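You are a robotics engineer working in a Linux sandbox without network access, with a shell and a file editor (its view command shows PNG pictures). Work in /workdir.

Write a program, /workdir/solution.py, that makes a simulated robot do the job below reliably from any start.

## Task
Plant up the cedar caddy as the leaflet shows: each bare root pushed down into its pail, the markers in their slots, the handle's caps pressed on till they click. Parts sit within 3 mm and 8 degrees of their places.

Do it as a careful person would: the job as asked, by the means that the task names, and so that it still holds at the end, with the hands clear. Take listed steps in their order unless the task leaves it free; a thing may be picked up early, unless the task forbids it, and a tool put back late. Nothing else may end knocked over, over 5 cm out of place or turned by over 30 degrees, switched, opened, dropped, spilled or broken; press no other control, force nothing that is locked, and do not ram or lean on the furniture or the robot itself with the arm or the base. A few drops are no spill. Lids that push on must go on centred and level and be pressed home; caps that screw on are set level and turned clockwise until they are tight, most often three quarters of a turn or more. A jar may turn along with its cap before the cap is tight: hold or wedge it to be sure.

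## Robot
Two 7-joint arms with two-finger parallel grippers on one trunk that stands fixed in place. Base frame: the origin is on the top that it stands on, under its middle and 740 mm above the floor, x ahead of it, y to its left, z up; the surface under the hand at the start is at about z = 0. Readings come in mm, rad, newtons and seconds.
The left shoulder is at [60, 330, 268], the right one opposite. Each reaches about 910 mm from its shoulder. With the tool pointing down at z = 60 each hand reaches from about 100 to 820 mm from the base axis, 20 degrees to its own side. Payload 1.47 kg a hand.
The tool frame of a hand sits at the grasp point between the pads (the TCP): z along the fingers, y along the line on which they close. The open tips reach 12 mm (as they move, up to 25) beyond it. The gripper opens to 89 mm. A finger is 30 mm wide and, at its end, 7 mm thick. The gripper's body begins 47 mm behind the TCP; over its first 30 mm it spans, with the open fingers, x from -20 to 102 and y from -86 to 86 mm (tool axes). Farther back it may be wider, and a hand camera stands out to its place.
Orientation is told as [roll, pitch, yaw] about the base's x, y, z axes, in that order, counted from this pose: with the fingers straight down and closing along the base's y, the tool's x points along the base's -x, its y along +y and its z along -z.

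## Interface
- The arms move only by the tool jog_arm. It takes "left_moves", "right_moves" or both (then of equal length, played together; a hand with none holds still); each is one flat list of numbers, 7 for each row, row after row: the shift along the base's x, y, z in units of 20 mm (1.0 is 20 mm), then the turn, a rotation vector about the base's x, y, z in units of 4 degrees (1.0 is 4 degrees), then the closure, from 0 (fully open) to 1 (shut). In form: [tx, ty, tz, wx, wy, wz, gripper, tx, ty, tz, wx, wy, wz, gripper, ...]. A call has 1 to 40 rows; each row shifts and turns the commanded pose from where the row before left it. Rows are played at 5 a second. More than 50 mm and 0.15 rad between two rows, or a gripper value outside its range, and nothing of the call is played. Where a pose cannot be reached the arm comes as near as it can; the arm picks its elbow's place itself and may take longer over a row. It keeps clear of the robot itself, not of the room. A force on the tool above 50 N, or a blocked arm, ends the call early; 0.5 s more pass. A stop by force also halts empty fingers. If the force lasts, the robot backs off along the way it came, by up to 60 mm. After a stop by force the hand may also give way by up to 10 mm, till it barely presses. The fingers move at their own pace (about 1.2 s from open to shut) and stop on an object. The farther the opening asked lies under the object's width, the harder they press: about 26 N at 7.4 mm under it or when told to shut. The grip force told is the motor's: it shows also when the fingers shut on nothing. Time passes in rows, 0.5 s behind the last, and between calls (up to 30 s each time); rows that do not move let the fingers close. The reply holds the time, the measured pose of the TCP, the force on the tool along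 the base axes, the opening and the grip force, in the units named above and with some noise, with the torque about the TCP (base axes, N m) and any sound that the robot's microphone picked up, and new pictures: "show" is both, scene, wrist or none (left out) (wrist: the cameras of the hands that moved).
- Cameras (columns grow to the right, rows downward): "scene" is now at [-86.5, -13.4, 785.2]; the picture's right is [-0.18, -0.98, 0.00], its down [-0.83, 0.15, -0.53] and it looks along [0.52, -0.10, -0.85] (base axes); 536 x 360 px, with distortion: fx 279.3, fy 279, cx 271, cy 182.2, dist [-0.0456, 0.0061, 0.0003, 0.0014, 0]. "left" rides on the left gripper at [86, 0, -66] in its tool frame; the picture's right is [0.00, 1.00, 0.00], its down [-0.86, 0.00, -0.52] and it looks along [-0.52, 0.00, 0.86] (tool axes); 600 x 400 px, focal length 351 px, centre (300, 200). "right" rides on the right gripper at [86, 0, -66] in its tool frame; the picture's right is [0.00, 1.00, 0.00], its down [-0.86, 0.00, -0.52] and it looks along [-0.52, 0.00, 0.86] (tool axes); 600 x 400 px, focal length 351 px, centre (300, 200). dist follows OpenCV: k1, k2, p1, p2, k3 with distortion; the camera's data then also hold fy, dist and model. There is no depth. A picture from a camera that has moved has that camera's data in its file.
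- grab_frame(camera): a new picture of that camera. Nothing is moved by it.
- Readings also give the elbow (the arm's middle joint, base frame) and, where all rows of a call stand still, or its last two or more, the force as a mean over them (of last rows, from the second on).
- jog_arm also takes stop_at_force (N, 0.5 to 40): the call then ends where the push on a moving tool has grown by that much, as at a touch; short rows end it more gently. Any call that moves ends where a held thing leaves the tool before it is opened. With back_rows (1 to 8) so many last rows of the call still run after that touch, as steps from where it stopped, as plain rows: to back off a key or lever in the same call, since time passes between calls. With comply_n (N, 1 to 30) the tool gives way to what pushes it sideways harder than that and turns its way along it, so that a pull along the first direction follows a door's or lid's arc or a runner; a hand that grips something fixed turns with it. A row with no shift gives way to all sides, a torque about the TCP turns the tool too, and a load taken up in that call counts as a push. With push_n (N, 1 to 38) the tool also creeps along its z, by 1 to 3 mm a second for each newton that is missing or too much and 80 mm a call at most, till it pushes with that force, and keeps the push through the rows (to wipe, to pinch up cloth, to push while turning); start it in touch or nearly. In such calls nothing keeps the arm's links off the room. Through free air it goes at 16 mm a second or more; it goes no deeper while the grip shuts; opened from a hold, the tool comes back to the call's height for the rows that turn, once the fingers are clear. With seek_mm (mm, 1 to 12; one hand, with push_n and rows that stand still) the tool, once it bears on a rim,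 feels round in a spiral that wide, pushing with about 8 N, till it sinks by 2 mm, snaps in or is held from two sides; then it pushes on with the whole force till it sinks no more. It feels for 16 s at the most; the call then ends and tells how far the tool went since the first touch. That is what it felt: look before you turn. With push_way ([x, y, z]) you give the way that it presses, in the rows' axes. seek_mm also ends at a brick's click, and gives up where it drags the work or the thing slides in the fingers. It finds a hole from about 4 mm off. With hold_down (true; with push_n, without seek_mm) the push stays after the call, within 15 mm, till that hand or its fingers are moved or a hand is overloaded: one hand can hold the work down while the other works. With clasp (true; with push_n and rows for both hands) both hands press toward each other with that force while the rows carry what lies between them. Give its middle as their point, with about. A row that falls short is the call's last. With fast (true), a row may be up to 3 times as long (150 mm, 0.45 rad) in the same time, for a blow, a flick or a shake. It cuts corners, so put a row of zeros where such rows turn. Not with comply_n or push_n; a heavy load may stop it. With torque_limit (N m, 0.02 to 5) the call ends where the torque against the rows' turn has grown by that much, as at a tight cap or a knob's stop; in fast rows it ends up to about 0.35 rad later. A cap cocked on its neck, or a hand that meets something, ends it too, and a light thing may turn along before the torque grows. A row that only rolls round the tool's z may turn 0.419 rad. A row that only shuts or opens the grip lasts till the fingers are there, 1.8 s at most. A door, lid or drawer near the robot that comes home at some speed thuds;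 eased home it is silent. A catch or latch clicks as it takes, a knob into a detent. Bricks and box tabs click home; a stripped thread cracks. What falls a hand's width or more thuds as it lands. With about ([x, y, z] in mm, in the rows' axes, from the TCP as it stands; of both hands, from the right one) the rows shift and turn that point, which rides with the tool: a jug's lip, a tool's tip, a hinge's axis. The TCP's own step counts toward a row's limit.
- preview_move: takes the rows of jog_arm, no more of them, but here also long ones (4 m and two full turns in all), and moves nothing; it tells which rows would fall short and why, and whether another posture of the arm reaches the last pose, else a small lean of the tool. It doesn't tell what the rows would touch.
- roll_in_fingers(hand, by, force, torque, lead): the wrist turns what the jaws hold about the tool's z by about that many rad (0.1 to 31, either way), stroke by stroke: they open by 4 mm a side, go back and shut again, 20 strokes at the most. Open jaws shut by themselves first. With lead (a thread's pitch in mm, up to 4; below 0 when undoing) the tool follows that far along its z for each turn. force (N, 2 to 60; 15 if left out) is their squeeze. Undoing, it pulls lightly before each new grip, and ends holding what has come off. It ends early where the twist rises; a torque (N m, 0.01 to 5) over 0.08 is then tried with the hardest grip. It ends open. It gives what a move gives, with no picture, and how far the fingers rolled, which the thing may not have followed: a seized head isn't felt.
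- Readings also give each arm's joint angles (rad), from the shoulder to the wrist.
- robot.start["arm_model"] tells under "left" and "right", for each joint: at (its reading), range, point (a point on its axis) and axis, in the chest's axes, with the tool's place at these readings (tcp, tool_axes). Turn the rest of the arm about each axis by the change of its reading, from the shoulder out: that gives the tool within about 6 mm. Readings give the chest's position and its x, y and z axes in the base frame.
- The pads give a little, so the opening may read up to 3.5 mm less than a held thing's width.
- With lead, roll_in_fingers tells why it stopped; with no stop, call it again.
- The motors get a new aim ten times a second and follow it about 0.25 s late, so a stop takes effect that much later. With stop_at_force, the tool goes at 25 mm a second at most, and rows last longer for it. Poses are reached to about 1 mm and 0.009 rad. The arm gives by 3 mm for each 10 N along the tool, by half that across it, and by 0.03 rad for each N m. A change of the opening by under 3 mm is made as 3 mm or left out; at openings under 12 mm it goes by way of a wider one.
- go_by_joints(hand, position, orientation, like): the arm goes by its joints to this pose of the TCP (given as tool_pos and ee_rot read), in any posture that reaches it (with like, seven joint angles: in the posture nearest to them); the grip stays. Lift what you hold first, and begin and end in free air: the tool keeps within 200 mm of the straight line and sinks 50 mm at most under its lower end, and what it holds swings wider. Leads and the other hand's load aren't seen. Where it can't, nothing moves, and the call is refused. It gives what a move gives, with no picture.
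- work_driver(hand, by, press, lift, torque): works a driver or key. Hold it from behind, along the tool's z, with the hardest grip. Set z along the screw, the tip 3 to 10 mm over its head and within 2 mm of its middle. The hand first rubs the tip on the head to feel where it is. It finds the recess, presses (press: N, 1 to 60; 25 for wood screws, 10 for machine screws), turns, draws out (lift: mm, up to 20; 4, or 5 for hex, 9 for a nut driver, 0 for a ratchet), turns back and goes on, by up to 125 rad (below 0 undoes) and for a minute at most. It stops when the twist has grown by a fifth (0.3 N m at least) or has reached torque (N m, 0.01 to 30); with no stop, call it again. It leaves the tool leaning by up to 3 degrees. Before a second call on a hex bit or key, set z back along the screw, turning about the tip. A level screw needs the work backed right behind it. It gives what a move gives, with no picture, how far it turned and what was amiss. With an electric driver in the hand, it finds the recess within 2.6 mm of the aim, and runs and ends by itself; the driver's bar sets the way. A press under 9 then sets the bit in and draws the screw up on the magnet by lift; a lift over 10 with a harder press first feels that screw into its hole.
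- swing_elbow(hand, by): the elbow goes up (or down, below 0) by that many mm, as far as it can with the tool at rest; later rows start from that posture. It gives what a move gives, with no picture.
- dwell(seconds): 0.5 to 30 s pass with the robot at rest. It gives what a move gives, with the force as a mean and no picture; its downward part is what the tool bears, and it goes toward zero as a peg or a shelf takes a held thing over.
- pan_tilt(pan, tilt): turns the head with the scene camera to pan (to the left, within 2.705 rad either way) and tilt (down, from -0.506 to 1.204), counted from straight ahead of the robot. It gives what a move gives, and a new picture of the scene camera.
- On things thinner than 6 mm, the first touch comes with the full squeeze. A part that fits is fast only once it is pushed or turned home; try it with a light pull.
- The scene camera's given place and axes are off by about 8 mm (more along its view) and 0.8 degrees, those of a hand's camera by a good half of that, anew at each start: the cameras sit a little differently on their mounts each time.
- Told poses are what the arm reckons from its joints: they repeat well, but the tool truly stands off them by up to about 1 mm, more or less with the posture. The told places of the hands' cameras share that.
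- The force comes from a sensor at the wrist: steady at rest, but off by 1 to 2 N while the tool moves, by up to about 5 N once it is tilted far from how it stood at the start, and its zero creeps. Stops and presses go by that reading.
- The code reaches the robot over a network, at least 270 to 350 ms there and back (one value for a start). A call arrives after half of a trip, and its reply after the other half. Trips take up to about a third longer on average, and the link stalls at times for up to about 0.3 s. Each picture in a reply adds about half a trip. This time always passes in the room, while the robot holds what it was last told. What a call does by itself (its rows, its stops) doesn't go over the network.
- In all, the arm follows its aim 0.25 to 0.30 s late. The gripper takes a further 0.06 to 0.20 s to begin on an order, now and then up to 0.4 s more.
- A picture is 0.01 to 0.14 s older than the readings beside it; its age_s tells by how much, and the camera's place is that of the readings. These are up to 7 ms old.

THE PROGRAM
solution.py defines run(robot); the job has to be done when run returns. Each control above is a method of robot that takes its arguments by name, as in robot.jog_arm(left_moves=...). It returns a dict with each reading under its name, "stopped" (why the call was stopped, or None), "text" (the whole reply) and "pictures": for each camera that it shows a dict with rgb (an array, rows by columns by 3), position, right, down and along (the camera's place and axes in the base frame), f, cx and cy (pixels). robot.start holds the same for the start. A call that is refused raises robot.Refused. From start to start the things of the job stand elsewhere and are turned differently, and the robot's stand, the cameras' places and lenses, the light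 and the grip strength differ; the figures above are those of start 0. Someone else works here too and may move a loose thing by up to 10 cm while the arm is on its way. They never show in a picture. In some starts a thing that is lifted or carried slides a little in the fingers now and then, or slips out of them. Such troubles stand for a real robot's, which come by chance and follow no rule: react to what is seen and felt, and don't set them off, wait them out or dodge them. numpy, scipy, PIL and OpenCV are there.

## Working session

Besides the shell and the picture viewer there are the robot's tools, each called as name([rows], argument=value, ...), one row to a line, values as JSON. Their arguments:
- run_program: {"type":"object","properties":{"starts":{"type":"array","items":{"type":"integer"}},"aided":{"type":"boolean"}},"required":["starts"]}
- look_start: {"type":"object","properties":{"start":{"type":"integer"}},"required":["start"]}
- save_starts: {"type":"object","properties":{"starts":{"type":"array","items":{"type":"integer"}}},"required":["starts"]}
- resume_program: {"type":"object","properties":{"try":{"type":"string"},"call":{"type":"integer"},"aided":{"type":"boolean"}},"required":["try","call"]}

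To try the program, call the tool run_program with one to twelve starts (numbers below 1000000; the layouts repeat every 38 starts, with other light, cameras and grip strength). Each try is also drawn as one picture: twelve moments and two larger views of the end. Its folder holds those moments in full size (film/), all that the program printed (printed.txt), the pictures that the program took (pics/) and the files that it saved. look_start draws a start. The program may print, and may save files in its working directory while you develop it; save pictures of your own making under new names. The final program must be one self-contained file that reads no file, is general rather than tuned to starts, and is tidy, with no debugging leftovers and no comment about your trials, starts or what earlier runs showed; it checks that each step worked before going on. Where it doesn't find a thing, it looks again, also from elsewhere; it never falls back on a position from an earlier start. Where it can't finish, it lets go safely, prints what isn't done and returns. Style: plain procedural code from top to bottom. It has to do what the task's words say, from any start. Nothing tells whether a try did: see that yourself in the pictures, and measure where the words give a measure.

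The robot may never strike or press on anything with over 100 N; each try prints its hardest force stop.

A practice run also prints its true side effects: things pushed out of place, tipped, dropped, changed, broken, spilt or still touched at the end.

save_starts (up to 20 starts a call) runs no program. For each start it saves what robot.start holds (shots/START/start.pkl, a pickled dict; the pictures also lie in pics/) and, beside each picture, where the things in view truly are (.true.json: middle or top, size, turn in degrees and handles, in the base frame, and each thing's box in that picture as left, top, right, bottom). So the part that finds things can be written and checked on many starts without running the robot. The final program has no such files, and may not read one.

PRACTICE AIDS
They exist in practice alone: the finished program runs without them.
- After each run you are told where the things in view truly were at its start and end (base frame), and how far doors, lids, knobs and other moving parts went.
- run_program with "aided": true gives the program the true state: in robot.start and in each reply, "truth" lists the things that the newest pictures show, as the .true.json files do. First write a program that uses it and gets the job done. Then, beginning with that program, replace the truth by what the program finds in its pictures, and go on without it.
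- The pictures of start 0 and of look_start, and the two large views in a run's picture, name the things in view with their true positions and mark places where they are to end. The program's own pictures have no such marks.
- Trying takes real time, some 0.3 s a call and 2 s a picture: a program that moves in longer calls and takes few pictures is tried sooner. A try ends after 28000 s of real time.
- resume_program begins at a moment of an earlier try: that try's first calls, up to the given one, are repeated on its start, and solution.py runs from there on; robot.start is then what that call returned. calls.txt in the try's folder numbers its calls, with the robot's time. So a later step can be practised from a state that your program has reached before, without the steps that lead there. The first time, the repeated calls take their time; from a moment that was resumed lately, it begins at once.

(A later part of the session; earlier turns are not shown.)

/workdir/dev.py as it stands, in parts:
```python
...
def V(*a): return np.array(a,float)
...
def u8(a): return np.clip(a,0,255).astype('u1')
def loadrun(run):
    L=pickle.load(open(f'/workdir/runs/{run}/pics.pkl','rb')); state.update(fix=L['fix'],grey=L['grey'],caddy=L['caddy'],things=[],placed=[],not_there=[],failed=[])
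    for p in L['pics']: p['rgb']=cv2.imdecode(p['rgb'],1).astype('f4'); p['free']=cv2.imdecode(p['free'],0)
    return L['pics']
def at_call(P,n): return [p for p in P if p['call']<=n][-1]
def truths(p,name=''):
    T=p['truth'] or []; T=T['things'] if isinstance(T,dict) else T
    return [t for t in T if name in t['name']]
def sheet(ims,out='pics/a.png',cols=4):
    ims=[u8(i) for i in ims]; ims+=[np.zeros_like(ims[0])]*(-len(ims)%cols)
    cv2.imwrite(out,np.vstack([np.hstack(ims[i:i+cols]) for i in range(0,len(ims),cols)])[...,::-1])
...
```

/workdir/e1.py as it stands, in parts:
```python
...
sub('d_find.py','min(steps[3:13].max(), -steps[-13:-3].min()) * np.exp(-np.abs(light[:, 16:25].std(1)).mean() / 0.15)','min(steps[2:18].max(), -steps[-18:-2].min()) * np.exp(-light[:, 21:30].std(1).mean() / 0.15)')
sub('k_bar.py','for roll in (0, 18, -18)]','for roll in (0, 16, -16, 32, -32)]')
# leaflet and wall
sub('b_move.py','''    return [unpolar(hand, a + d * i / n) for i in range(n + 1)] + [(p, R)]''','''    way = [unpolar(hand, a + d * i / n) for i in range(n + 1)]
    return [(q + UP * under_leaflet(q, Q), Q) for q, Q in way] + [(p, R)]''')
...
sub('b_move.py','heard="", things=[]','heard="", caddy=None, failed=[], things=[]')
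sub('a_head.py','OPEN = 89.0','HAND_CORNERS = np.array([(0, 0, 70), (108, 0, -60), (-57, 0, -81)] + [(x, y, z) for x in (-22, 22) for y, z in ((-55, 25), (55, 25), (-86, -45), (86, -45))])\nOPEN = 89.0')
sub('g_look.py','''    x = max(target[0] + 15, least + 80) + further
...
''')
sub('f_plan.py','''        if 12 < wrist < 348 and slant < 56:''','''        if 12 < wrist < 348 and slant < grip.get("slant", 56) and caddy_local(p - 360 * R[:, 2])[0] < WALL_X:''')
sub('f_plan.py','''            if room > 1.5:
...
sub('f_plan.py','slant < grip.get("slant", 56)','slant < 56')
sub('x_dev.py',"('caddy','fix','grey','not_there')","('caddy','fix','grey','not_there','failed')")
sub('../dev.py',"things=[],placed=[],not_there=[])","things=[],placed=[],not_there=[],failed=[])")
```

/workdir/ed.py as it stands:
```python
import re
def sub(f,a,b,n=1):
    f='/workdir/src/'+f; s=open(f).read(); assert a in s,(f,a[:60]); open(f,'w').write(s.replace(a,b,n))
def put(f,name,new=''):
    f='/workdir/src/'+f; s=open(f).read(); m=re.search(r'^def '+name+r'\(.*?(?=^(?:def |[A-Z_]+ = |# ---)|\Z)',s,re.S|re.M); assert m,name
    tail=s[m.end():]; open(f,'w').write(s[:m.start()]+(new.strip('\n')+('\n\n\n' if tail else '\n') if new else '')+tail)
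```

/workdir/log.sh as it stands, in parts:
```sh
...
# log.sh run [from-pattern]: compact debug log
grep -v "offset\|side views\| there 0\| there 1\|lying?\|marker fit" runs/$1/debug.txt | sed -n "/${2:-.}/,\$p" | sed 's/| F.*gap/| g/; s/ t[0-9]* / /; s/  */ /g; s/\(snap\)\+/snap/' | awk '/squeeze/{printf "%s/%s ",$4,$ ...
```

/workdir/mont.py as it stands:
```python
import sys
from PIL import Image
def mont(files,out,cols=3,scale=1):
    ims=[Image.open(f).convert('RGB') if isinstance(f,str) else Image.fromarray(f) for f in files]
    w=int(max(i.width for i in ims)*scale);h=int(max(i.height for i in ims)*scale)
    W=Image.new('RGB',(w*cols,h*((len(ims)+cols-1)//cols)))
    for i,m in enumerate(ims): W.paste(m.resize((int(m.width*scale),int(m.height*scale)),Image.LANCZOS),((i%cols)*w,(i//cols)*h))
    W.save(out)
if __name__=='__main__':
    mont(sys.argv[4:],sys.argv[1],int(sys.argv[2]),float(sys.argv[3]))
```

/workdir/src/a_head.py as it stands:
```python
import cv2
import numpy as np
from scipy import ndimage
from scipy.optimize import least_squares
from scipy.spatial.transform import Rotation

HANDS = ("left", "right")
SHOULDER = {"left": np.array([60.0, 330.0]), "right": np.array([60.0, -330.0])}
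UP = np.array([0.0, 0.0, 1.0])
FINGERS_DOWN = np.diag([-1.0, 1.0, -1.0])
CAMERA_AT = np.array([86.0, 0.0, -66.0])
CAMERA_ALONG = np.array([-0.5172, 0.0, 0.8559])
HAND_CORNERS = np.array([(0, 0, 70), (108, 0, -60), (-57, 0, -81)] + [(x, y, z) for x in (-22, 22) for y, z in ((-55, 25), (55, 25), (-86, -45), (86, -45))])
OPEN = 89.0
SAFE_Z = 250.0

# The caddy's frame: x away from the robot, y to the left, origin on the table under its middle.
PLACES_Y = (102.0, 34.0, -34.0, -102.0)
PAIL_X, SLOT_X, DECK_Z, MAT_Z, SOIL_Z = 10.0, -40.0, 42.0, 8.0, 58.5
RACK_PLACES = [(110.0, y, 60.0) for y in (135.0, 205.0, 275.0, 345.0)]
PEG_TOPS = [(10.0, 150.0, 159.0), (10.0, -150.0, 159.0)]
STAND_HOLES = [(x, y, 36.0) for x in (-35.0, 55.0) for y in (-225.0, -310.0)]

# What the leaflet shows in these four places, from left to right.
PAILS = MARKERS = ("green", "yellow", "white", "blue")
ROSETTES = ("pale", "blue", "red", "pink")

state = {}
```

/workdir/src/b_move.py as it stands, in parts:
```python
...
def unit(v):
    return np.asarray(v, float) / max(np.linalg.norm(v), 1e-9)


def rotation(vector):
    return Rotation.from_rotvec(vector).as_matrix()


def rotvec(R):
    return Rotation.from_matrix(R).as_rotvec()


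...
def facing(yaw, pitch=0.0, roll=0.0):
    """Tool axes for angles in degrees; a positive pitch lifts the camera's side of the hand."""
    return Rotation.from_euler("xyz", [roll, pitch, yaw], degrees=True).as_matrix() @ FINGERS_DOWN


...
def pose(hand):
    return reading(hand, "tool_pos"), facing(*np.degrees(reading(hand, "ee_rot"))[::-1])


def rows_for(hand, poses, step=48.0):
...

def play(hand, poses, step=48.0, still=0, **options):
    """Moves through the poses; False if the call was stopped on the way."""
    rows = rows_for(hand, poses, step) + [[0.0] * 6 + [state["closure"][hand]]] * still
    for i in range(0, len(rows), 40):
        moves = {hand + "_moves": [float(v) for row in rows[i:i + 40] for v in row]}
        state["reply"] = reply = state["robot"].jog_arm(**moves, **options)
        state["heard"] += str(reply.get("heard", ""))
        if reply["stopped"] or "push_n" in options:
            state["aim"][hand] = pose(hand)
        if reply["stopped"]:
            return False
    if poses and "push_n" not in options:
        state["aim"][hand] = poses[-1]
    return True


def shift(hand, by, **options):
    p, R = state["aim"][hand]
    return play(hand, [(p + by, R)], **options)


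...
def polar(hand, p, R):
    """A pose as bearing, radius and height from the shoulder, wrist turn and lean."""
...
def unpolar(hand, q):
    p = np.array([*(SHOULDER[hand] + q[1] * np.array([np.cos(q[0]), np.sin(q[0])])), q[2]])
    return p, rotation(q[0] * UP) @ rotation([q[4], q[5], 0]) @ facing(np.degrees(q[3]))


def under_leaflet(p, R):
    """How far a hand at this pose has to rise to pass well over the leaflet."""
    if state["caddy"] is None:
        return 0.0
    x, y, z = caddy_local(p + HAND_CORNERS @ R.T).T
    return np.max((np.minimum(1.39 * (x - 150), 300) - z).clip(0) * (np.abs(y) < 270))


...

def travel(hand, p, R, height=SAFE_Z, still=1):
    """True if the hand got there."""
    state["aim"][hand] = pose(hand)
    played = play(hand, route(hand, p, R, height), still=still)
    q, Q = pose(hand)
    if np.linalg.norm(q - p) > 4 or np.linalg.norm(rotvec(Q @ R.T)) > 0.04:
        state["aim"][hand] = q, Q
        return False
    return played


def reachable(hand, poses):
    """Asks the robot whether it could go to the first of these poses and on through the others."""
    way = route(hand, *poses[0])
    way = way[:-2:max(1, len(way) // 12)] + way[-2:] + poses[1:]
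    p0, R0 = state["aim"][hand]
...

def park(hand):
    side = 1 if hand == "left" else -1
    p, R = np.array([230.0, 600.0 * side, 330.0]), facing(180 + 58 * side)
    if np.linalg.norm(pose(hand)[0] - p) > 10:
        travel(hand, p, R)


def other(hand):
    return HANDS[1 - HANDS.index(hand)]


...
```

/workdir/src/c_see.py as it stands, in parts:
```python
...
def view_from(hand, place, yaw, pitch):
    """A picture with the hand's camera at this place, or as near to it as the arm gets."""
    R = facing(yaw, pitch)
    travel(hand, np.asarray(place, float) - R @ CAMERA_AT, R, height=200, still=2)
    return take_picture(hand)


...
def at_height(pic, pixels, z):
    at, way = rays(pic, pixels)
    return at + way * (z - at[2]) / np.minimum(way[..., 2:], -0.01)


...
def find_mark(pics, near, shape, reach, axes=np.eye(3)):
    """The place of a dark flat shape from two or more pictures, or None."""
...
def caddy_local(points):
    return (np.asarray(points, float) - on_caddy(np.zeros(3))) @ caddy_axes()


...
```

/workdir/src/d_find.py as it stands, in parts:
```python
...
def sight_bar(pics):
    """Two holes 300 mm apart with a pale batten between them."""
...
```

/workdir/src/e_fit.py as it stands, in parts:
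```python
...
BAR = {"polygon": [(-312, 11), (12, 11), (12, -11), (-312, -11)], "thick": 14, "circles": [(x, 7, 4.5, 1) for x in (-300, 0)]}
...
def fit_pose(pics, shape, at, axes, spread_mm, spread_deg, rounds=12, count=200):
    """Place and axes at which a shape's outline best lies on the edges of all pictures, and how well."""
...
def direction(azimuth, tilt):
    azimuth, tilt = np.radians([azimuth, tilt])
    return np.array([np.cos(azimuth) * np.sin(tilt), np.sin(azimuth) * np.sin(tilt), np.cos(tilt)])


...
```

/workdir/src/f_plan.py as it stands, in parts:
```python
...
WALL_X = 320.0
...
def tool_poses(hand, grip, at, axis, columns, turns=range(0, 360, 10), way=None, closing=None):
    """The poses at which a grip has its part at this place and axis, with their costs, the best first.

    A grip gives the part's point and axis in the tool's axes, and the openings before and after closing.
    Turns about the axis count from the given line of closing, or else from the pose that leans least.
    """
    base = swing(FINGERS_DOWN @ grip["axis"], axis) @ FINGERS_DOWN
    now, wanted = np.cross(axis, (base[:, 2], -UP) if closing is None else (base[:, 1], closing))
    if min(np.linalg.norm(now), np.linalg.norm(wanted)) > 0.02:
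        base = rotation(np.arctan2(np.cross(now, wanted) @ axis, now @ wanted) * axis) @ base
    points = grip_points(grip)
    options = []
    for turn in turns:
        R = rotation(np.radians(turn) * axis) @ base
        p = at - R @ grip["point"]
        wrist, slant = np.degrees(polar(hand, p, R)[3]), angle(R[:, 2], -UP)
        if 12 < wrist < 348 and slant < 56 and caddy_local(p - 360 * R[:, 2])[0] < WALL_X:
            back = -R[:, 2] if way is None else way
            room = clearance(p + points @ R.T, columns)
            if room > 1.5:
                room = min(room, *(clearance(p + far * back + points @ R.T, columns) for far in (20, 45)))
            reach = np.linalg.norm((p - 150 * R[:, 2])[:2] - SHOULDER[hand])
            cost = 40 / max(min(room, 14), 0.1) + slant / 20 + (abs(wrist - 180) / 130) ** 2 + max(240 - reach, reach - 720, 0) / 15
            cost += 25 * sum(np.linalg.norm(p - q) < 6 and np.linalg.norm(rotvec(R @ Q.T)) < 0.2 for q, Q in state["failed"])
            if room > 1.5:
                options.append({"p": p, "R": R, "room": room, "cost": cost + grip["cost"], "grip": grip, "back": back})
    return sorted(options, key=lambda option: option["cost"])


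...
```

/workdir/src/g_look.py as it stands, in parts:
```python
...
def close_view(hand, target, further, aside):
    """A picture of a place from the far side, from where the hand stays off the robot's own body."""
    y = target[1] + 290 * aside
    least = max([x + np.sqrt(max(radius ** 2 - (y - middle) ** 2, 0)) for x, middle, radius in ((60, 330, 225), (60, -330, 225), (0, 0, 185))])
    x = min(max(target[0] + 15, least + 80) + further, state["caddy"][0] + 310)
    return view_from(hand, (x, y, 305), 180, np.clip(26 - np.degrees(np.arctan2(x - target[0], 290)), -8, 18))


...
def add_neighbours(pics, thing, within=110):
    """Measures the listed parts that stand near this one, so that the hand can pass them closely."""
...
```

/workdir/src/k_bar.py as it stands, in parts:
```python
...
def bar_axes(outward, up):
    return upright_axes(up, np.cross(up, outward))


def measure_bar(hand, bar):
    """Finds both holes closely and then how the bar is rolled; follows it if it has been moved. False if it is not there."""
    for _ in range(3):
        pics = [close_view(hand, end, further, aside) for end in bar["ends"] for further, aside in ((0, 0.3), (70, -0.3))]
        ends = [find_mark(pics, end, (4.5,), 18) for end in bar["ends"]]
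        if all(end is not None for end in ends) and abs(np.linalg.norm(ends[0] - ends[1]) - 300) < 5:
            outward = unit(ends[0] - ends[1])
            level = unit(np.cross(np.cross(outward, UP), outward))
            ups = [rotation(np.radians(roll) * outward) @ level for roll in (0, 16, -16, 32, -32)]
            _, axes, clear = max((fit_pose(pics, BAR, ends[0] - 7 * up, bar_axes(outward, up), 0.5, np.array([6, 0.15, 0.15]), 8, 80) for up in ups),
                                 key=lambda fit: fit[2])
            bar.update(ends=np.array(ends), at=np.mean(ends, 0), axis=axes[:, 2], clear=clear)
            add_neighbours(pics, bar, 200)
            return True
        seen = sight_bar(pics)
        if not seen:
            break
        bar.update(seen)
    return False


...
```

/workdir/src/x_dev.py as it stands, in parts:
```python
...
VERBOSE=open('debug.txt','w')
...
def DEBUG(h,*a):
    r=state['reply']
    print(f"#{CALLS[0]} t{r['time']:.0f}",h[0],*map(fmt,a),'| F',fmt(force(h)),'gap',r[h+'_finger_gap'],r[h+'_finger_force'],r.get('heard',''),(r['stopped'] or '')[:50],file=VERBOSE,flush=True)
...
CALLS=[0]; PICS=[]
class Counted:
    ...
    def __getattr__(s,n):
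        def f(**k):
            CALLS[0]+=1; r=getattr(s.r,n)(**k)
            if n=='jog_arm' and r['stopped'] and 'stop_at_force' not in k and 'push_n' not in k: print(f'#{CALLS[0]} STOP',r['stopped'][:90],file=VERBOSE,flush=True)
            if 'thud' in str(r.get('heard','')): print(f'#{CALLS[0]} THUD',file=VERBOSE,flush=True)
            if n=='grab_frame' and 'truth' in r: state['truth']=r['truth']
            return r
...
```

```bash
cd /workdir && for d in runs/04[34]_*; do n=$(grep -c "held thing\|THUD" $d/debug.txt); [ $n -gt 0 ] && { echo "== $d"; grep -v "offset\|side views\|lying?\|marker fit\|squeeze" $d/debug.txt | grep -B2 -A2 "STOP.*held thing\|THUD" | sed 's/| F.*gap/| g/; s/  */ /g' | cut -c1-150; }; done | head -90
```

```text
== runs/043_start24
#150 t324 r rosette pale [ 477.8 -317.4 45. ] [0. 0. 1.] 1.00 (3.73 22.19 -15 39.50 55.50) | g 88.7 0.0 
#153 t330 r there 0.95 | g 56.0 0.0 
#166 STOP stopped in row 2 (right hand): the held thing left the tool; the commanded pose is now the
#193 t394 r held [ 0.2 -2.3 14.1] [ 0.28 -0. -0.96] was [ 0. 0. 15.9] [ 0.26 0. -0.97] (0.76 0.76 0.76 0.47 0.77) 0.76 | g 38.9 1.3 
#204 t406 r hole [-0.4 1.3 0.5] slid [-0.5 -1.5] room 5.62 yaw [ -0.5 16.3 -130.1] | g 39.2 1.1 
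--
#255 t492 r rosette blue [ 330.2 -399.8 53. ] [0. 0. 1.] 1.00 (7.99 9.07 0 32.03 48.03) | g 0.0 22.7 
#258 t500 r there 0.94 | g 48.4 0.2 
#266 STOP stopped in row 2 (right hand): the held thing left the tool; the commanded pose is now the
#281 STOP stopped in row 2 (right hand): the held thing left the tool; the commanded pose is now the
#295 t563 r held [ 1.1 1.2 14.1] [ 0.03 -0. -1. ] was [ 0. 0. 15.5] [ 0. 0. -1.] (0.80 0.80 0.83 0.52 0.43) 0.80 | g 33.1 1.8 
#306 t575 r hole [-0.8 -0.5 2. ] slid [-0.89 -0.17] room 8.77 yaw [ -0.1 1.6 -140.1] | g 33.1 1.3 
--
#359 t664 r rosette pink [ 323.8 -489.8 45.2] [0. 0. 1.] 1.00 (16.40 7.11 0 37.36 53.36) | g 0.0 22.9 
#362 t670 r there 0.96 | g 53.3 0.0 
#380 STOP stopped in row 2 (right hand): the held thing left the tool; the commanded pose is now the
#423 t746 r no grip | g 23.9 0.0 
#438 t770 r rosette pink [ 281.9 -516.2 17.3] [-0.89 0.19 0.41] 1.54 (6.07 20.22 52 34.20 50.20) | g 52.7 0.0 
== runs/043_start3
#149 t320 r rosette pale [ 497.7 -134.1 44.6] [0. 0. 1.] 1.00 (13.79 6.74 0 33.16 49.16) | g 88.9 0.1 
#152 t326 r there 0.93 | g 48.8 0.1 
#170 STOP stopped in row 2 (right hand): the held thing left the tool; the commanded pose is now the
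#194 t390 r held [ 0.1 1.5 14.2] [ 0.01 0.07 -1. ] was [ 0. 0. 15.4] [ 0. 0. -1.] (0.74 0.74 0.74 0.44 0.68) 0.74 | g 31.2 1.2 
#205 t402 r hole [ 0.3 -0.7 2.6] slid [-0.7 -4.5] room 7.56 yaw [ 4. 0.9 -120.2] | g 31.2 2.1 
== runs/043_start35
#124 t265 l pail green [528.2 175. 52.4] [-0.02 -0. 1. ] 0.79 (17.93 11.30 0 54 68) | g 68.0 0.0 
#127 t271 l there 0.75 [ 0.2 0.2 -1.2] | g 68.0 0.1 
#130 STOP stopped in row 4 (left hand): the held thing left the tool; the commanded pose is now the 
#148 t304 l pail green [581.3 171. 26.4] [0.99 0.02 0.14] 0.88 None | g 47.2 0.1 
#155 t326 r pail green [580.7 175.3 26.7] [0.99 0.03 0.16] 0.81 None | g 88.8 0.0 
== runs/043_start8
#185 t410 r rosette pale [ 421.7 -413.8 52.7] [0. 0. 1.] 1.00 (7.67 9.02 0 32.74 48.74) | g 88.9 0.0 
#188 t417 r there 0.91 | g 48.6 0.1 
#216 STOP stopped in row 2 (right hand): the held thing left the tool; the commanded pose is now the
#221 STOP stopped in row 2 (right hand): the held thing left the tool; the commanded pose is now the
#235 t494 r held [-0.2 2.1 15.2] [-0.01 0.02 -1. ] was [ 0. 0. 15.5] [ 0. 0. -1.] (0.72 0.72 0.72 0.47 0.67) 0.72 | g 30.1 1.3 
#246 t505 r hole [ 0.67 -0.6 0.96] slid [ 0.8 -5.7] room 9.65 yaw [ 1.5 -0.4 -110. ] | g 30.1 1.3 
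--
#291 t583 r rosette blue [ 485.9 -457.8 44.9] [0. 0. 1.] 1.00 (8.81 11.07 0 37.50 53.50) | g 0.0 22.1 
#294 t590 r there 0.91 | g 53.5 0.1 
#312 STOP stopped in row 2 (right hand): the held thing left the tool; the commanded pose is now the
#317 STOP stopped in row 2 (right hand): the held thing left the tool; the commanded pose is now the
#322 STOP stopped in row 2 (right hand): the held thing left the tool; the commanded pose is now the
#323 STOP stopped in row 1 (right hand): the held thing left the tool; the commanded pose is now the
#340 t666 r held [-1.7 0.9 13.3] [ 0. 0.01 -1. ] was [ 0. 0. 15.1] [ 0. 0. -1.] (0.71 0.71 0.71 0.45 0.70) 0.71 | g 37.1 1.6 
#351 t679 r hole [-0.4 -0.5 2.3] slid [0.04 0.41] room 8.61 yaw [ 0.3 -0.1 -150. ] | g 37.1 1.3 
--
#399 t763 r rosette pink [ 319.5 -580.6 44.6] [0. 0. 1.] 1.00 (11.80 7.38 0 37.58 53.58) | g 0.0 16.4 
#402 t770 r there 0.91 | g 53.5 0.1 
#425 STOP stopped in row 2 (right hand): the held thing left the tool; the commanded pose is now the
#431 STOP stopped in row 1 (right hand): the held thing left the tool; the commanded pose is now the
#450 t849 r held [ 0.8 -2.1 13.9] [-0.02 -0.06 -1. ] was [ 0. 0. 15.1] [ 0. 0. -1.] (0.73 0.73 0.73 0.62 0.64) 0.73 | g 33.6 1.4 
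#461 t861 r hole [-0.09 0.48 -0.89] slid [-0.24 0.05] room 7.37 yaw [ -3.7 -1.4 -119.9] | g 33.6 1.6 
--
#605 t1116 r rosette red [355.6 49.3 22.6] [-0.83 -0.48 0.29] 1.67 (4.66 24.44 52 32.29 41.29) | g 52.1 0.1 
#608 t1124 r there 0.93 | g 40.9 0.1 
#616 STOP stopped in row 2 (right hand): the held thing left the tool; the commanded pose is now the
#635 t1176 r held [ 1.3 2.1 15.1] [-0.72 -0.29 -0.63] was [ 2. 0. 17.5] [-0.79 0. -0.62] (0.53 0.53 0.55 0.34 0.29) 0.55 | g 33.9 1.6 
#646 t1203 r held [ 0.6 2.2 15.9] [-0.74 -0.28 -0.61] was [ 1.3 2.1 15.1] [-0.72 -0.29 -0.63] (0.55 0.55 0.55 0.55 0.47) 0.55 | g 33.9 1.9 
== runs/044_start1
#262 t505 r rosette blue [ 493.7 -388.9 45.6] [0. 0. 1.] 1.00 (17.48 8.91 0 38.00 54.00) | g 0.0 22.4 
#265 t511 r there 0.92 | g 53.7 0.2 
#292 STOP stopped in row 6 (right hand): the held thing left the tool; the commanded pose is now the
#305 t561 r rosette blue [ 500.5 -367. 24.4] [0.33 0.88 0.35] 1.29 (6.30 20.16 26 31.67 40.67) | g 37.5 0.1 
#312 t573 r rosette red [ 302.4 -532.4 15.3] [-0.91 -0.25 0.33] 1.59 (8.02 15.37 26 30.49 46.49) | g 37.5 0.1 
--
#517 t909 r rosette red [ 302.5 -532.5 15.4] [-0.92 -0.25 0.31] 1.58 (8.07 15.40 26 31.50 47.50) | g 0.0 23.0 
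#520 t916 r there 0.81 | g 47.7 0.1 
#528 STOP stopped in row 2 (right hand): the held thing left the tool; the commanded pose is now the
#552 t973 r held [-4. -2.8 22.9] [-0.46 -0.15 -0.87] was [-5. 0. 19.5] [-0.44 0. -0.9 ] (0.71 0.71 0.71 0.49 0.39) 0.71 | g 31.5 1.2 
#562 t985 r hole [ 0.82 -0.24 0.24] room 5.35 yaw [ -10. -27.4 -127.7] | g 31.5 0.9 
--
#791 t1401 r bar bar [168.2 -8.8 18.8] [-0.07 0.01 1. ] 0.95 (8.59 7.87 0 22 40) | g 0.0 19.6 
#794 t1410 r there 1.07 [-0.16 0.52 0.45] | g 39.9 0.1 
#797 STOP stopped in row 9 (right hand): the held thing left the tool; the commanded pose is now the
#807 t1437 r bar bar [160.6 -0.2 18.2] [-0.06 0.01 1. ] 0.94 (8.38 7.96 0 22 40) | g 0.0 22.7 
#810 t1446 r there 1.08 [0.33 0.25 0.22] | g 39.9 0.0 
== runs/044_start11
#149 t320 r rosette pale [ 420.9 -215.8 52.9] [0. 0. 1.] 1.00 (7.85 8.93 0 32.36 48.36) | g 88.8 0.0 
#152 t326 r there 0.91 | g 48.8 0.2 
#176 STOP stopped in row 1 (right hand): the held thing left the tool; the commanded pose is now the
#190 t387 r held [-1.7 1.3 15.2] [ 0.02 -0.01 -1. ] was [ 0. 0. 15.5] [ 0. 0. -1.] (0.74 0.73 0.74 0.40 0.71) 0.74 | g 31.7 1.2 
#200 t399 r hole [ 0.9 -1.6 0.6] room 9.89 yaw [ -0.6 1.1 -109.9] | g 31.7 1.9 
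--
#249 t479 r rosette blue [ 433.8 -360. 44.8] [0. 0. 1.] 1.00 (5.40 16.17 15 34.50 50.50) | g 0.0 22.2 
#252 t487 r there 0.86 | g 50.9 0.2 
#271 STOP stopped in row 1 (right hand): the held thing left the tool; the commanded pose is now the
#290 t550 r held [-0.9 0.9 17.5] [-0.23 -0.01 -0.97] was [ 0. 0. 16.3] [-0.26 0. -0.97] (0.65 0.67 0.65 0.38 0.49) 0.65 | g 33.9 1.4 
#300 t561 r hole [-0.17 -0.42 0.52] room 8.80 yaw [ -1. -13.3 -129.8] | g 33.9 2.2 
```

```bash
cd /workdir && python - <<'E'
import glob,re,os
for d in sorted(glob.glob('runs/04[34]_*')):
    L=open(d+'/debug.txt').read().split('\n'); n=sum(' there ' in l and 'not there' not in l for l in L); out=[]
    for i,l in enumerate(L):
        if 'THUD' in l or ('held thing' in l and not re.search('row [12] ',l)):
            prev=[x for x in L[:i] if re.search(r' (pail|rosette|marker|bar|cap) \w+ \[',x)][-1].split()
            th=[x for x in L[:i] if ' there ' in x][-1].split()[0]
            out.append(f"{prev[3]} {th}->{l.split()[0]} {'THUD' if 'THUD' in l else re.search('row .[0-9]*',l)[0]}")
    print(os.path.basename(d),n,'picks',out)
E
```

```text
043_start24 17 picks []
043_start3 17 picks []
043_start35 4 picks ['pail #127->#130 row 4']
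043_start8 18 picks []
044_start1 17 picks ['rosette #265->#292 row 6', 'bar #794->#797 row 9']
044_start11 25 picks []
044_start12 18 picks []
044_start13 15 picks []
044_start14 4 picks []
044_start20 19 picks []
044_start29 13 picks []
044_start35 5 picks ['pail #128->#133 row 5', 'pail #128->#133 THUD']
044_start4 16 picks []
044_start5 0 picks []
044_start6 7 picks ['pail #104->#107 row 4', 'rosette #271->#321 row 4']
044_start9 16 picks []
```

```bash
cd /workdir && python - <<'E'
from ed import *
put('b_move.py','play','''
def play(hand, poses, step=48.0, still=0, **options):
    """Moves through the poses; False if the call was stopped or fell short on the way."""
    rows = rows_for(hand, poses, step) + [[0.0] * 6 + [state["closure"][hand]]] * still
    for i in range(0, len(rows), 40):
        moves = {hand + "_moves": [float(v) for row in rows[i:i + 40] for v in row]}
        state["reply"] = reply = state["robot"].jog_arm(**moves, **options)
        state["heard"] += str(reply.get("heard", ""))
        ended = reply["stopped"] or hand + " hand out of reach" in reply["text"]
        if ended or "push_n" in options:
            state["aim"][hand] = pose(hand)
        if ended:
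            return False
    if poses and "push_n" not in options:
        state["aim"][hand] = poses[-1]
    return True
''')
put('b_move.py','route','''
def stretch(hand, p, R):
    """How far the wrist is from the shoulder when the hand is at this pose."""
    x, y, z = (p - (*SHOULDER[hand], SHOULDER_Z)) @ R - 269 * UP
    return np.hypot(np.hypot(x, y) - 76, z)


def within_reach(hand, p, R):
    """The place, drawn toward the shoulder as far as the arm needs."""
    inward = unit((*(SHOULDER[hand] - p[:2]), 0))
    return next((p + far * inward for far in range(0, 400, 3) if stretch(hand, p + far * inward, R) < LONGEST), p)


def route(hand, p, R, height=SAFE_Z):
    """Up to a safe height, round the shoulder without winding the wrist past its stop, and down."""
    p0, R0 = state["aim"][hand]
    a, b = polar(hand, p0, R0), polar(hand, p, R)
    a[2], b[2] = max(a[2], height), max(b[2], height)
    d = b - a
    length = np.linalg.norm([d[0] * max(a[1], b[1]), d[1], d[2]])
    n = int(np.ceil(max(length / 46, np.linalg.norm([d[0] + d[3], d[4], d[5]]) / 0.135, 1)))
    way = [(q + UP * under_leaflet(q, Q), Q) for q, Q in (unpolar(hand, a + d * i / n) for i in range(n + 1))]
    way = [(p0 + (190 - p0[2]) * UP, R0)] * int(p0[2] < 160) + way + [(p + (190 - p[2]) * UP, R)] * int(p[2] < 160)
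    return [(within_reach(hand, q, Q), Q) for q, Q in way] + [(p, R)]
''')
put('b_move.py','travel','''
def travel(hand, p, R, height=SAFE_Z, still=1):
    """True if the hand got there. Where the arm falls short it tries a higher way; after a touch it does not go on."""
    for higher in (0, 0, 90):
        state["aim"][hand] = pose(hand)
        play(hand, route(hand, p, R, height + higher), still=still)
        q, Q = pose(hand)
        if np.linalg.norm(q - p) < 4 and np.linalg.norm(rotvec(Q @ R.T)) < 0.04:
            return True
        DEBUG(hand, "travel failed", p, q, np.degrees(polar(hand, p, R)[3]), stretch(hand, p, R))
        if state["reply"]["stopped"] and "held thing" not in state["reply"]["stopped"]:
            break
    state["aim"][hand] = pose(hand)
    return False
''')
put('b_move.py','park','''
def park(hand):
    """Takes a hand out to its own side, where the other cannot meet it."""
    side = 1 if hand == "left" else -1
    p, R = np.array([230.0, 600.0 * side, 330.0]), facing(180 + 58 * side)
    if np.linalg.norm(pose(hand)[0] - p) > 10 and not travel(hand, p, R):
        shift(hand, max(380 - pose(hand)[0][2], 0) * UP, step=20)
        state["reply"] = state["robot"].go_by_joints(hand=hand, position=p.tolist(), orientation=[0.0, 0.0, float(np.radians(-122 * side))])
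        state["aim"][hand] = pose(hand)
''')
sub('a_head.py','UP = np','SHOULDER_Z, LONGEST = 268.0, 635.0\nUP = np')
sub('c_see.py','travel(hand, np.asarray(place, float) - R @ CAMERA_AT, R, height=200, still=2)','travel(hand, within_reach(hand, np.asarray(place, float) - R @ CAMERA_AT, R), R, height=200, still=2)')
sub('f_plan.py','''        if 12 < wrist < 348 and slant < 56 and caddy_local(p - 360 * R[:, 2])[0] < WALL_X:
            back = -R[:, 2] if way is None else way
''','''        back = -R[:, 2] if way is None else way
        spans = [stretch(hand, p + far * back, R) for far in (0, 62)]
        if 12 < wrist < 348 and slant < 56 and caddy_local(p - 360 * R[:, 2])[0] < WALL_X and max(spans) < LONGEST:
''')
sub('f_plan.py','''            reach = np.linalg.norm((p - 150 * R[:, 2])[:2] - SHOULDER[hand])
            cost = 40 / max(min(room, 14), 0.1) + slant / 20 + (abs(wrist - 180) / 130) ** 2 + max(240 - reach, reach - 720, 0) / 15
''','''            cost = 40 / max(min(room, 14), 0.1) + slant / 20 + (abs(wrist - 180) / 130) ** 2
            cost += max(165 - min(spans), 0) / 3 + max(max(spans) - 590, 0) / 10
''')
sub('x_dev.py',"            if 'thud' in","            if n=='jog_arm' and 'out of reach' in r['text']: print(f'#{CALLS[0]} SHORT',[v for k,v in r.items() if 'out of reach' in k][0][:110],file=VERBOSE,flush=True)\n            if n=='go_by_joints': print(f'#{CALLS[0]} BY JOINTS',file=VERBOSE,flush=True)\n            if 'thud' in")
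E
cat > t_x.py <<'E'
from dev import *
P=loadrun('044_start29')
Q=[p for p in P if 712<p['call']<=737]
print([p['call'] for p in Q], truths(Q[-1],'bar'))
ims=[]
for p in Q[-8:]:
    ims.append(cv2.resize(u8(p['rgb']),(450,300))); print(p['call'],p['hand'],p['at'])
sheet(ims,cols=4)
t=truths(Q[0],'bar') or truths(Q[3],'bar'); print(t)
E
python t_x.py
```

```text
[715, 717, 719, 721, 723, 725, 727, 729, 731, 733, 735, 737] [{'name': 'handle bar', 'centre': [146.0, -145.0, 19.0], 'size': [324.0, 22.0, 14.0], 'yaw': -22.0, 'tilt': 4, 'foot_top_z': [0.0, 37.0]}, {'name': 'bare-root pale rosette', 'centre': [375.0, 15.0, 62.0], 'size': [38.0, 43.0, 45.0], 'yaw': 178.0, 'tilt': 0, 'foot_top_z': [39.0, 84.0]}, {'name': 'bare-root blue rosette', 'centre': [373.0, -58.0, 62.0], 'size': [41.0, 39.0, 45.0], 'yaw': 59.0, 'tilt': 0, 'foot_top_z': [39.0, 84.0]}, {'name': 'bare-root red rosette', 'centre': [374.0, -126.0, 62.0], 'size': [43.0, 35.0, 46.0], 'yaw': -64.0, 'tilt': 0, 'foot_top_z': [39.0, 85.0]}, {'name': 'bare-root pink rosette', 'centre': [374.0, -192.0, 62.0], 'size': [40.0, 42.0, 45.0], 'yaw': 167.0, 'tilt': 0, 'foot_top_z': [39.0, 84.0]}]
723 right [265.6   0.2 306.4]
725 right [ 372.5 -172.8  304.8]
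727 right [ 293.7 -106.6  305.5]
729 right [ 430.1 -280.7  306.1]
731 right [ 293.4 -107.2  305.4]
733 right [ 431.  -282.3  304.4]
735 right [265.6   0.8 305.2]
737 right [ 371.4 -172.1  306.2]
[{'name': 'handle bar', 'centre': [146.0, -145.0, 19.0], 'size': [324.0, 22.0, 14.0], 'yaw': -22.0, 'tilt': 4, 'foot_top_z': [0.0, 37.0]}, {'name': 'bare-root pale rosette', 'centre': [375.0, 15.0, 62.0], 'size': [38.0, 43.0, 45.0], 'yaw': 178.0, 'tilt': 0, 'foot_top_z': [39.0, 84.0]}, {'name': 'bare-root blue rosette', 'centre': [373.0, -58.0, 62.0], 'size': [41.0, 39.0, 45.0], 'yaw': 59.0, 'tilt': 0, 'foot_top_z': [39.0, 84.0]}, {'name': 'bare-root red rosette', 'centre': [374.0, -126.0, 62.0], 'size': [43.0, 35.0, 46.0], 'yaw': -64.0, 'tilt': 0, 'foot_top_z': [39.0, 85.0]}, {'name': 'bare-root pink rosette', 'centre': [374.0, -192.0, 62.0], 'size': [40.0, 42.0, 45.0], 'yaw': 167.0, 'tilt': 0, 'foot_top_z': [39.0, 84.0]}]
```

View /workdir/pics/a.png

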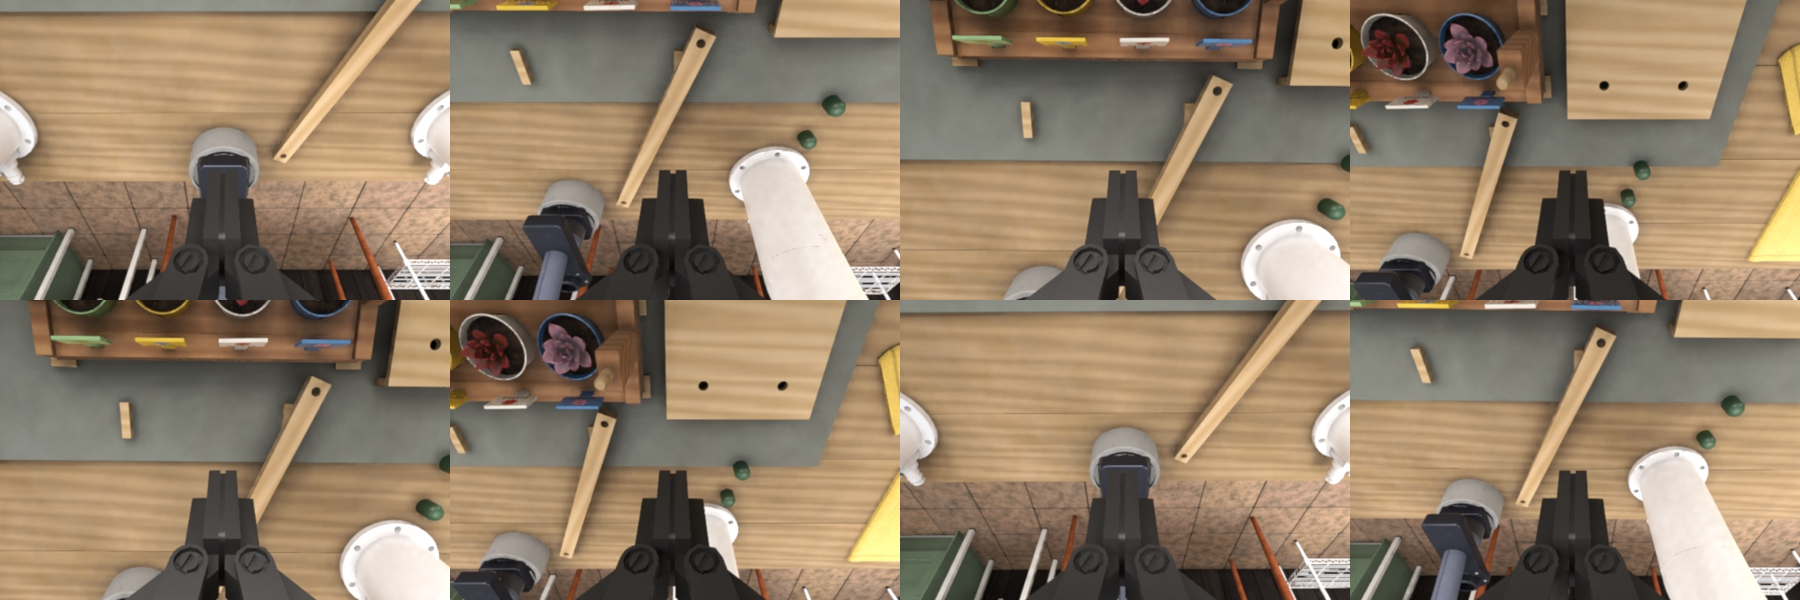

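```bash
cd /workdir && python - <<'E'
from ed import *
put('k_bar.py','measure_bar','''
def fit_bar(pics, ends):
    """Fits the bar's outline, beginning at a hole that is seen well from two sides."""
    holes, fits = [find_mark(pics, end, (4.5,), 18) for end in ends], []
    sure = all(hole is not None for hole in holes) and abs(np.linalg.norm(holes[0] - holes[1]) - 300) < 5
    for hole, far in [holes] if sure else zip(holes, ends[::-1]):
        if hole is not None:
            outward = unit(hole - far)
            for up in (rotation(np.radians(roll) * outward) @ unit(np.cross(np.cross(outward, UP), outward)) for roll in (0, 16, -16, 32, -32)):
                fits.append(fit_pose(pics, BAR, hole - 7 * up, bar_axes(outward, up), 0.5, np.array([6, 0.15, 0.15] if sure else [6, 2, 1.5]), 10, 120))
    at, axes, clear = max(fits, key=lambda fit: fit[2], default=(None, None, 0))
    if clear > 0.6:
        ends = at + [(0, 0, 7), (-300, 0, 7)] @ axes.T
        return {"ends": ends, "at": ends.mean(0), "axis": axes[:, 2], "clear": clear}
    return None


def measure_bar(hand, bar):
    """Measures the bar closely; follows it if it has been moved. False if it is not there."""
    for _ in range(3):
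        pics = [close_view(hand, end, further, aside) for end in bar["ends"] for further, aside in ((0, 0.3), (70, -0.3))]
        fit = fit_bar(pics, bar["ends"])
        if fit:
            bar.update(fit)
            add_neighbours(pics, bar, 200)
            return True
        seen = sight_bar(pics)
        if not seen:
            break
        bar.update(seen)
    return False
''')
E
cat > t_x.py <<'E'
from dev import *
for run,call in (('044_start29',721),('044_start12',None),('044_start1',791),('044_start1',807),('044_start9',None),('044_start11',None),('043_start3',None),('043_start8',None)):
    P=loadrun(run)
    if call is None: call=int([l for l in open(f'runs/{run}/debug.txt') if ' bar bar ' in l][0].split()[0][1:])
    Q=[p for p in P if p['call']<=call][-4:]
    t=[t for p in Q for t in truths(p,'handle bar')][0]; d=direction(t['yaw'],90)
    for k in range(2):
        ends=V(*t['centre'][:2],22)+np.outer((150,-150),d)+np.random.randn(2,3)*(4,4,0)
        t0=time.time(); f=fit_bar(Q,ends); print(run,t['centre'],t['yaw'],t['tilt'],f and (f['ends'].round(1).tolist(),f['axis'],round(f['clear'],2)),round(time.time()-t0,1))
P=loadrun('044_start29'); p=at_call(P,723); print(at_height(p,V(224,157)*4/3,25),at_height(p,V(190,162)*4/3,5),at_height(p,V(258,162)*4/3,5))
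E
python t_x.py
```

```text
044_start29 [146.0, -145.0, 19.0] -22.0 4 ([[284.3, -199.5, 34.5], [7.7, -85.2, 13.9]], array([-0.06,  0.04,  1.  ]), np.float64(0.9)) 0.7
044_start29 [146.0, -145.0, 19.0] -22.0 4 ([[284.5, -199.5, 34.2], [7.8, -85.3, 14.0]], array([-0.06,  0.04,  1.  ]), np.float64(0.9)) 0.5
044_start12 [181.0, -59.0, 7.0] 87.0 0 ([[188.3, 91.9, 14.4], [174.2, -207.8, 14.2]], array([ 0.03, -0.  ,  1.  ]), np.float64(1.0)) 0.7
044_start12 [181.0, -59.0, 7.0] 87.0 0 ([[188.3, 91.9, 14.4], [174.2, -207.8, 14.3]], array([ 0.03, -0.  ,  1.  ]), np.float64(1.0)) 0.7
044_start1 [169.0, -9.0, 12.0] -75.0 6 ([[206.4, -153.9, 22.3], [130.0, 136.1, 15.0]], array([-0.07,  0.01,  1.  ]), np.float64(0.95)) 0.7
044_start1 [169.0, -9.0, 12.0] -75.0 6 ([[206.4, -153.9, 22.4], [130.0, 136.1, 15.0]], array([-0.07,  0.01,  1.  ]), np.float64(0.95)) 0.6
044_start1 [162.0, 0.0, 12.0] -75.0 5 ([[198.7, -145.3, 21.6], [122.3, 144.7, 14.8]], array([-0.06,  0.01,  1.  ]), np.float64(0.95)) 0.7
044_start1 [162.0, 0.0, 12.0] -75.0 5 ([[198.6, -145.3, 21.6], [122.3, 144.7, 14.7]], array([-0.06,  0.01,  1.  ]), np.float64(0.95)) 0.6
044_start9 [250.0, -90.0, 25.0] -90.0 0 ([[250.1, -239.0, 32.4], [249.1, 61.0, 32.2]], array([0.05, 0.  , 1.  ]), np.float64(0.98)) 0.7
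044_start9 [250.0, -90.0, 25.0] -90.0 0 ([[250.1, -239.0, 32.4], [249.1, 61.0, 32.2]], array([0.05, 0.  , 1.  ]), np.float64(0.98)) 0.5
044_start11 [250.0, 10.0, 25.0] -90.0 0 ([[251.2, -140.1, 31.8], [250.8, 159.9, 31.5]], array([0.01, 0.  , 1.  ]), np.float64(0.97)) 0.7
044_start11 [250.0, 10.0, 25.0] -90.0 0 ([[251.2, -140.2, 31.8], [250.8, 159.8, 31.5]], array([0.01, 0.  , 1.  ]), np.float64(0.97)) 0.6
043_start3 [174.0, -243.0, 7.0] -89.0 0 ([[175.5, -394.0, 14.2], [170.0, -94.0, 13.8]], array([0.04, 0.  , 1.  ]), np.float64(0.87)) 0.7
043_start3 [174.0, -243.0, 7.0] -89.0 0 ([[175.5, -393.9, 14.2], [170.0, -94.0, 13.7]], array([0.04, 0.  , 1.  ]), np.float64(0.87)) 0.6
043_start8 [178.0, -43.0, 7.0] -86.0 0 ([[188.6, -192.1, 14.0], [169.5, 107.3, 14.1]], array([0.05, 0.  , 1.  ]), np.float64(0.94)) 0.8
043_start8 [178.0, -43.0, 7.0] -86.0 0 ([[188.6, -192.1, 14.0], [169.5, 107.3, 14.1]], array([0.05, 0.  , 1.  ]), np.float64(0.94)) 0.7
[13.86  2.75 25.  ] [-14.53  56.49   5.  ] [-13.78 -50.36   5.  ]
```

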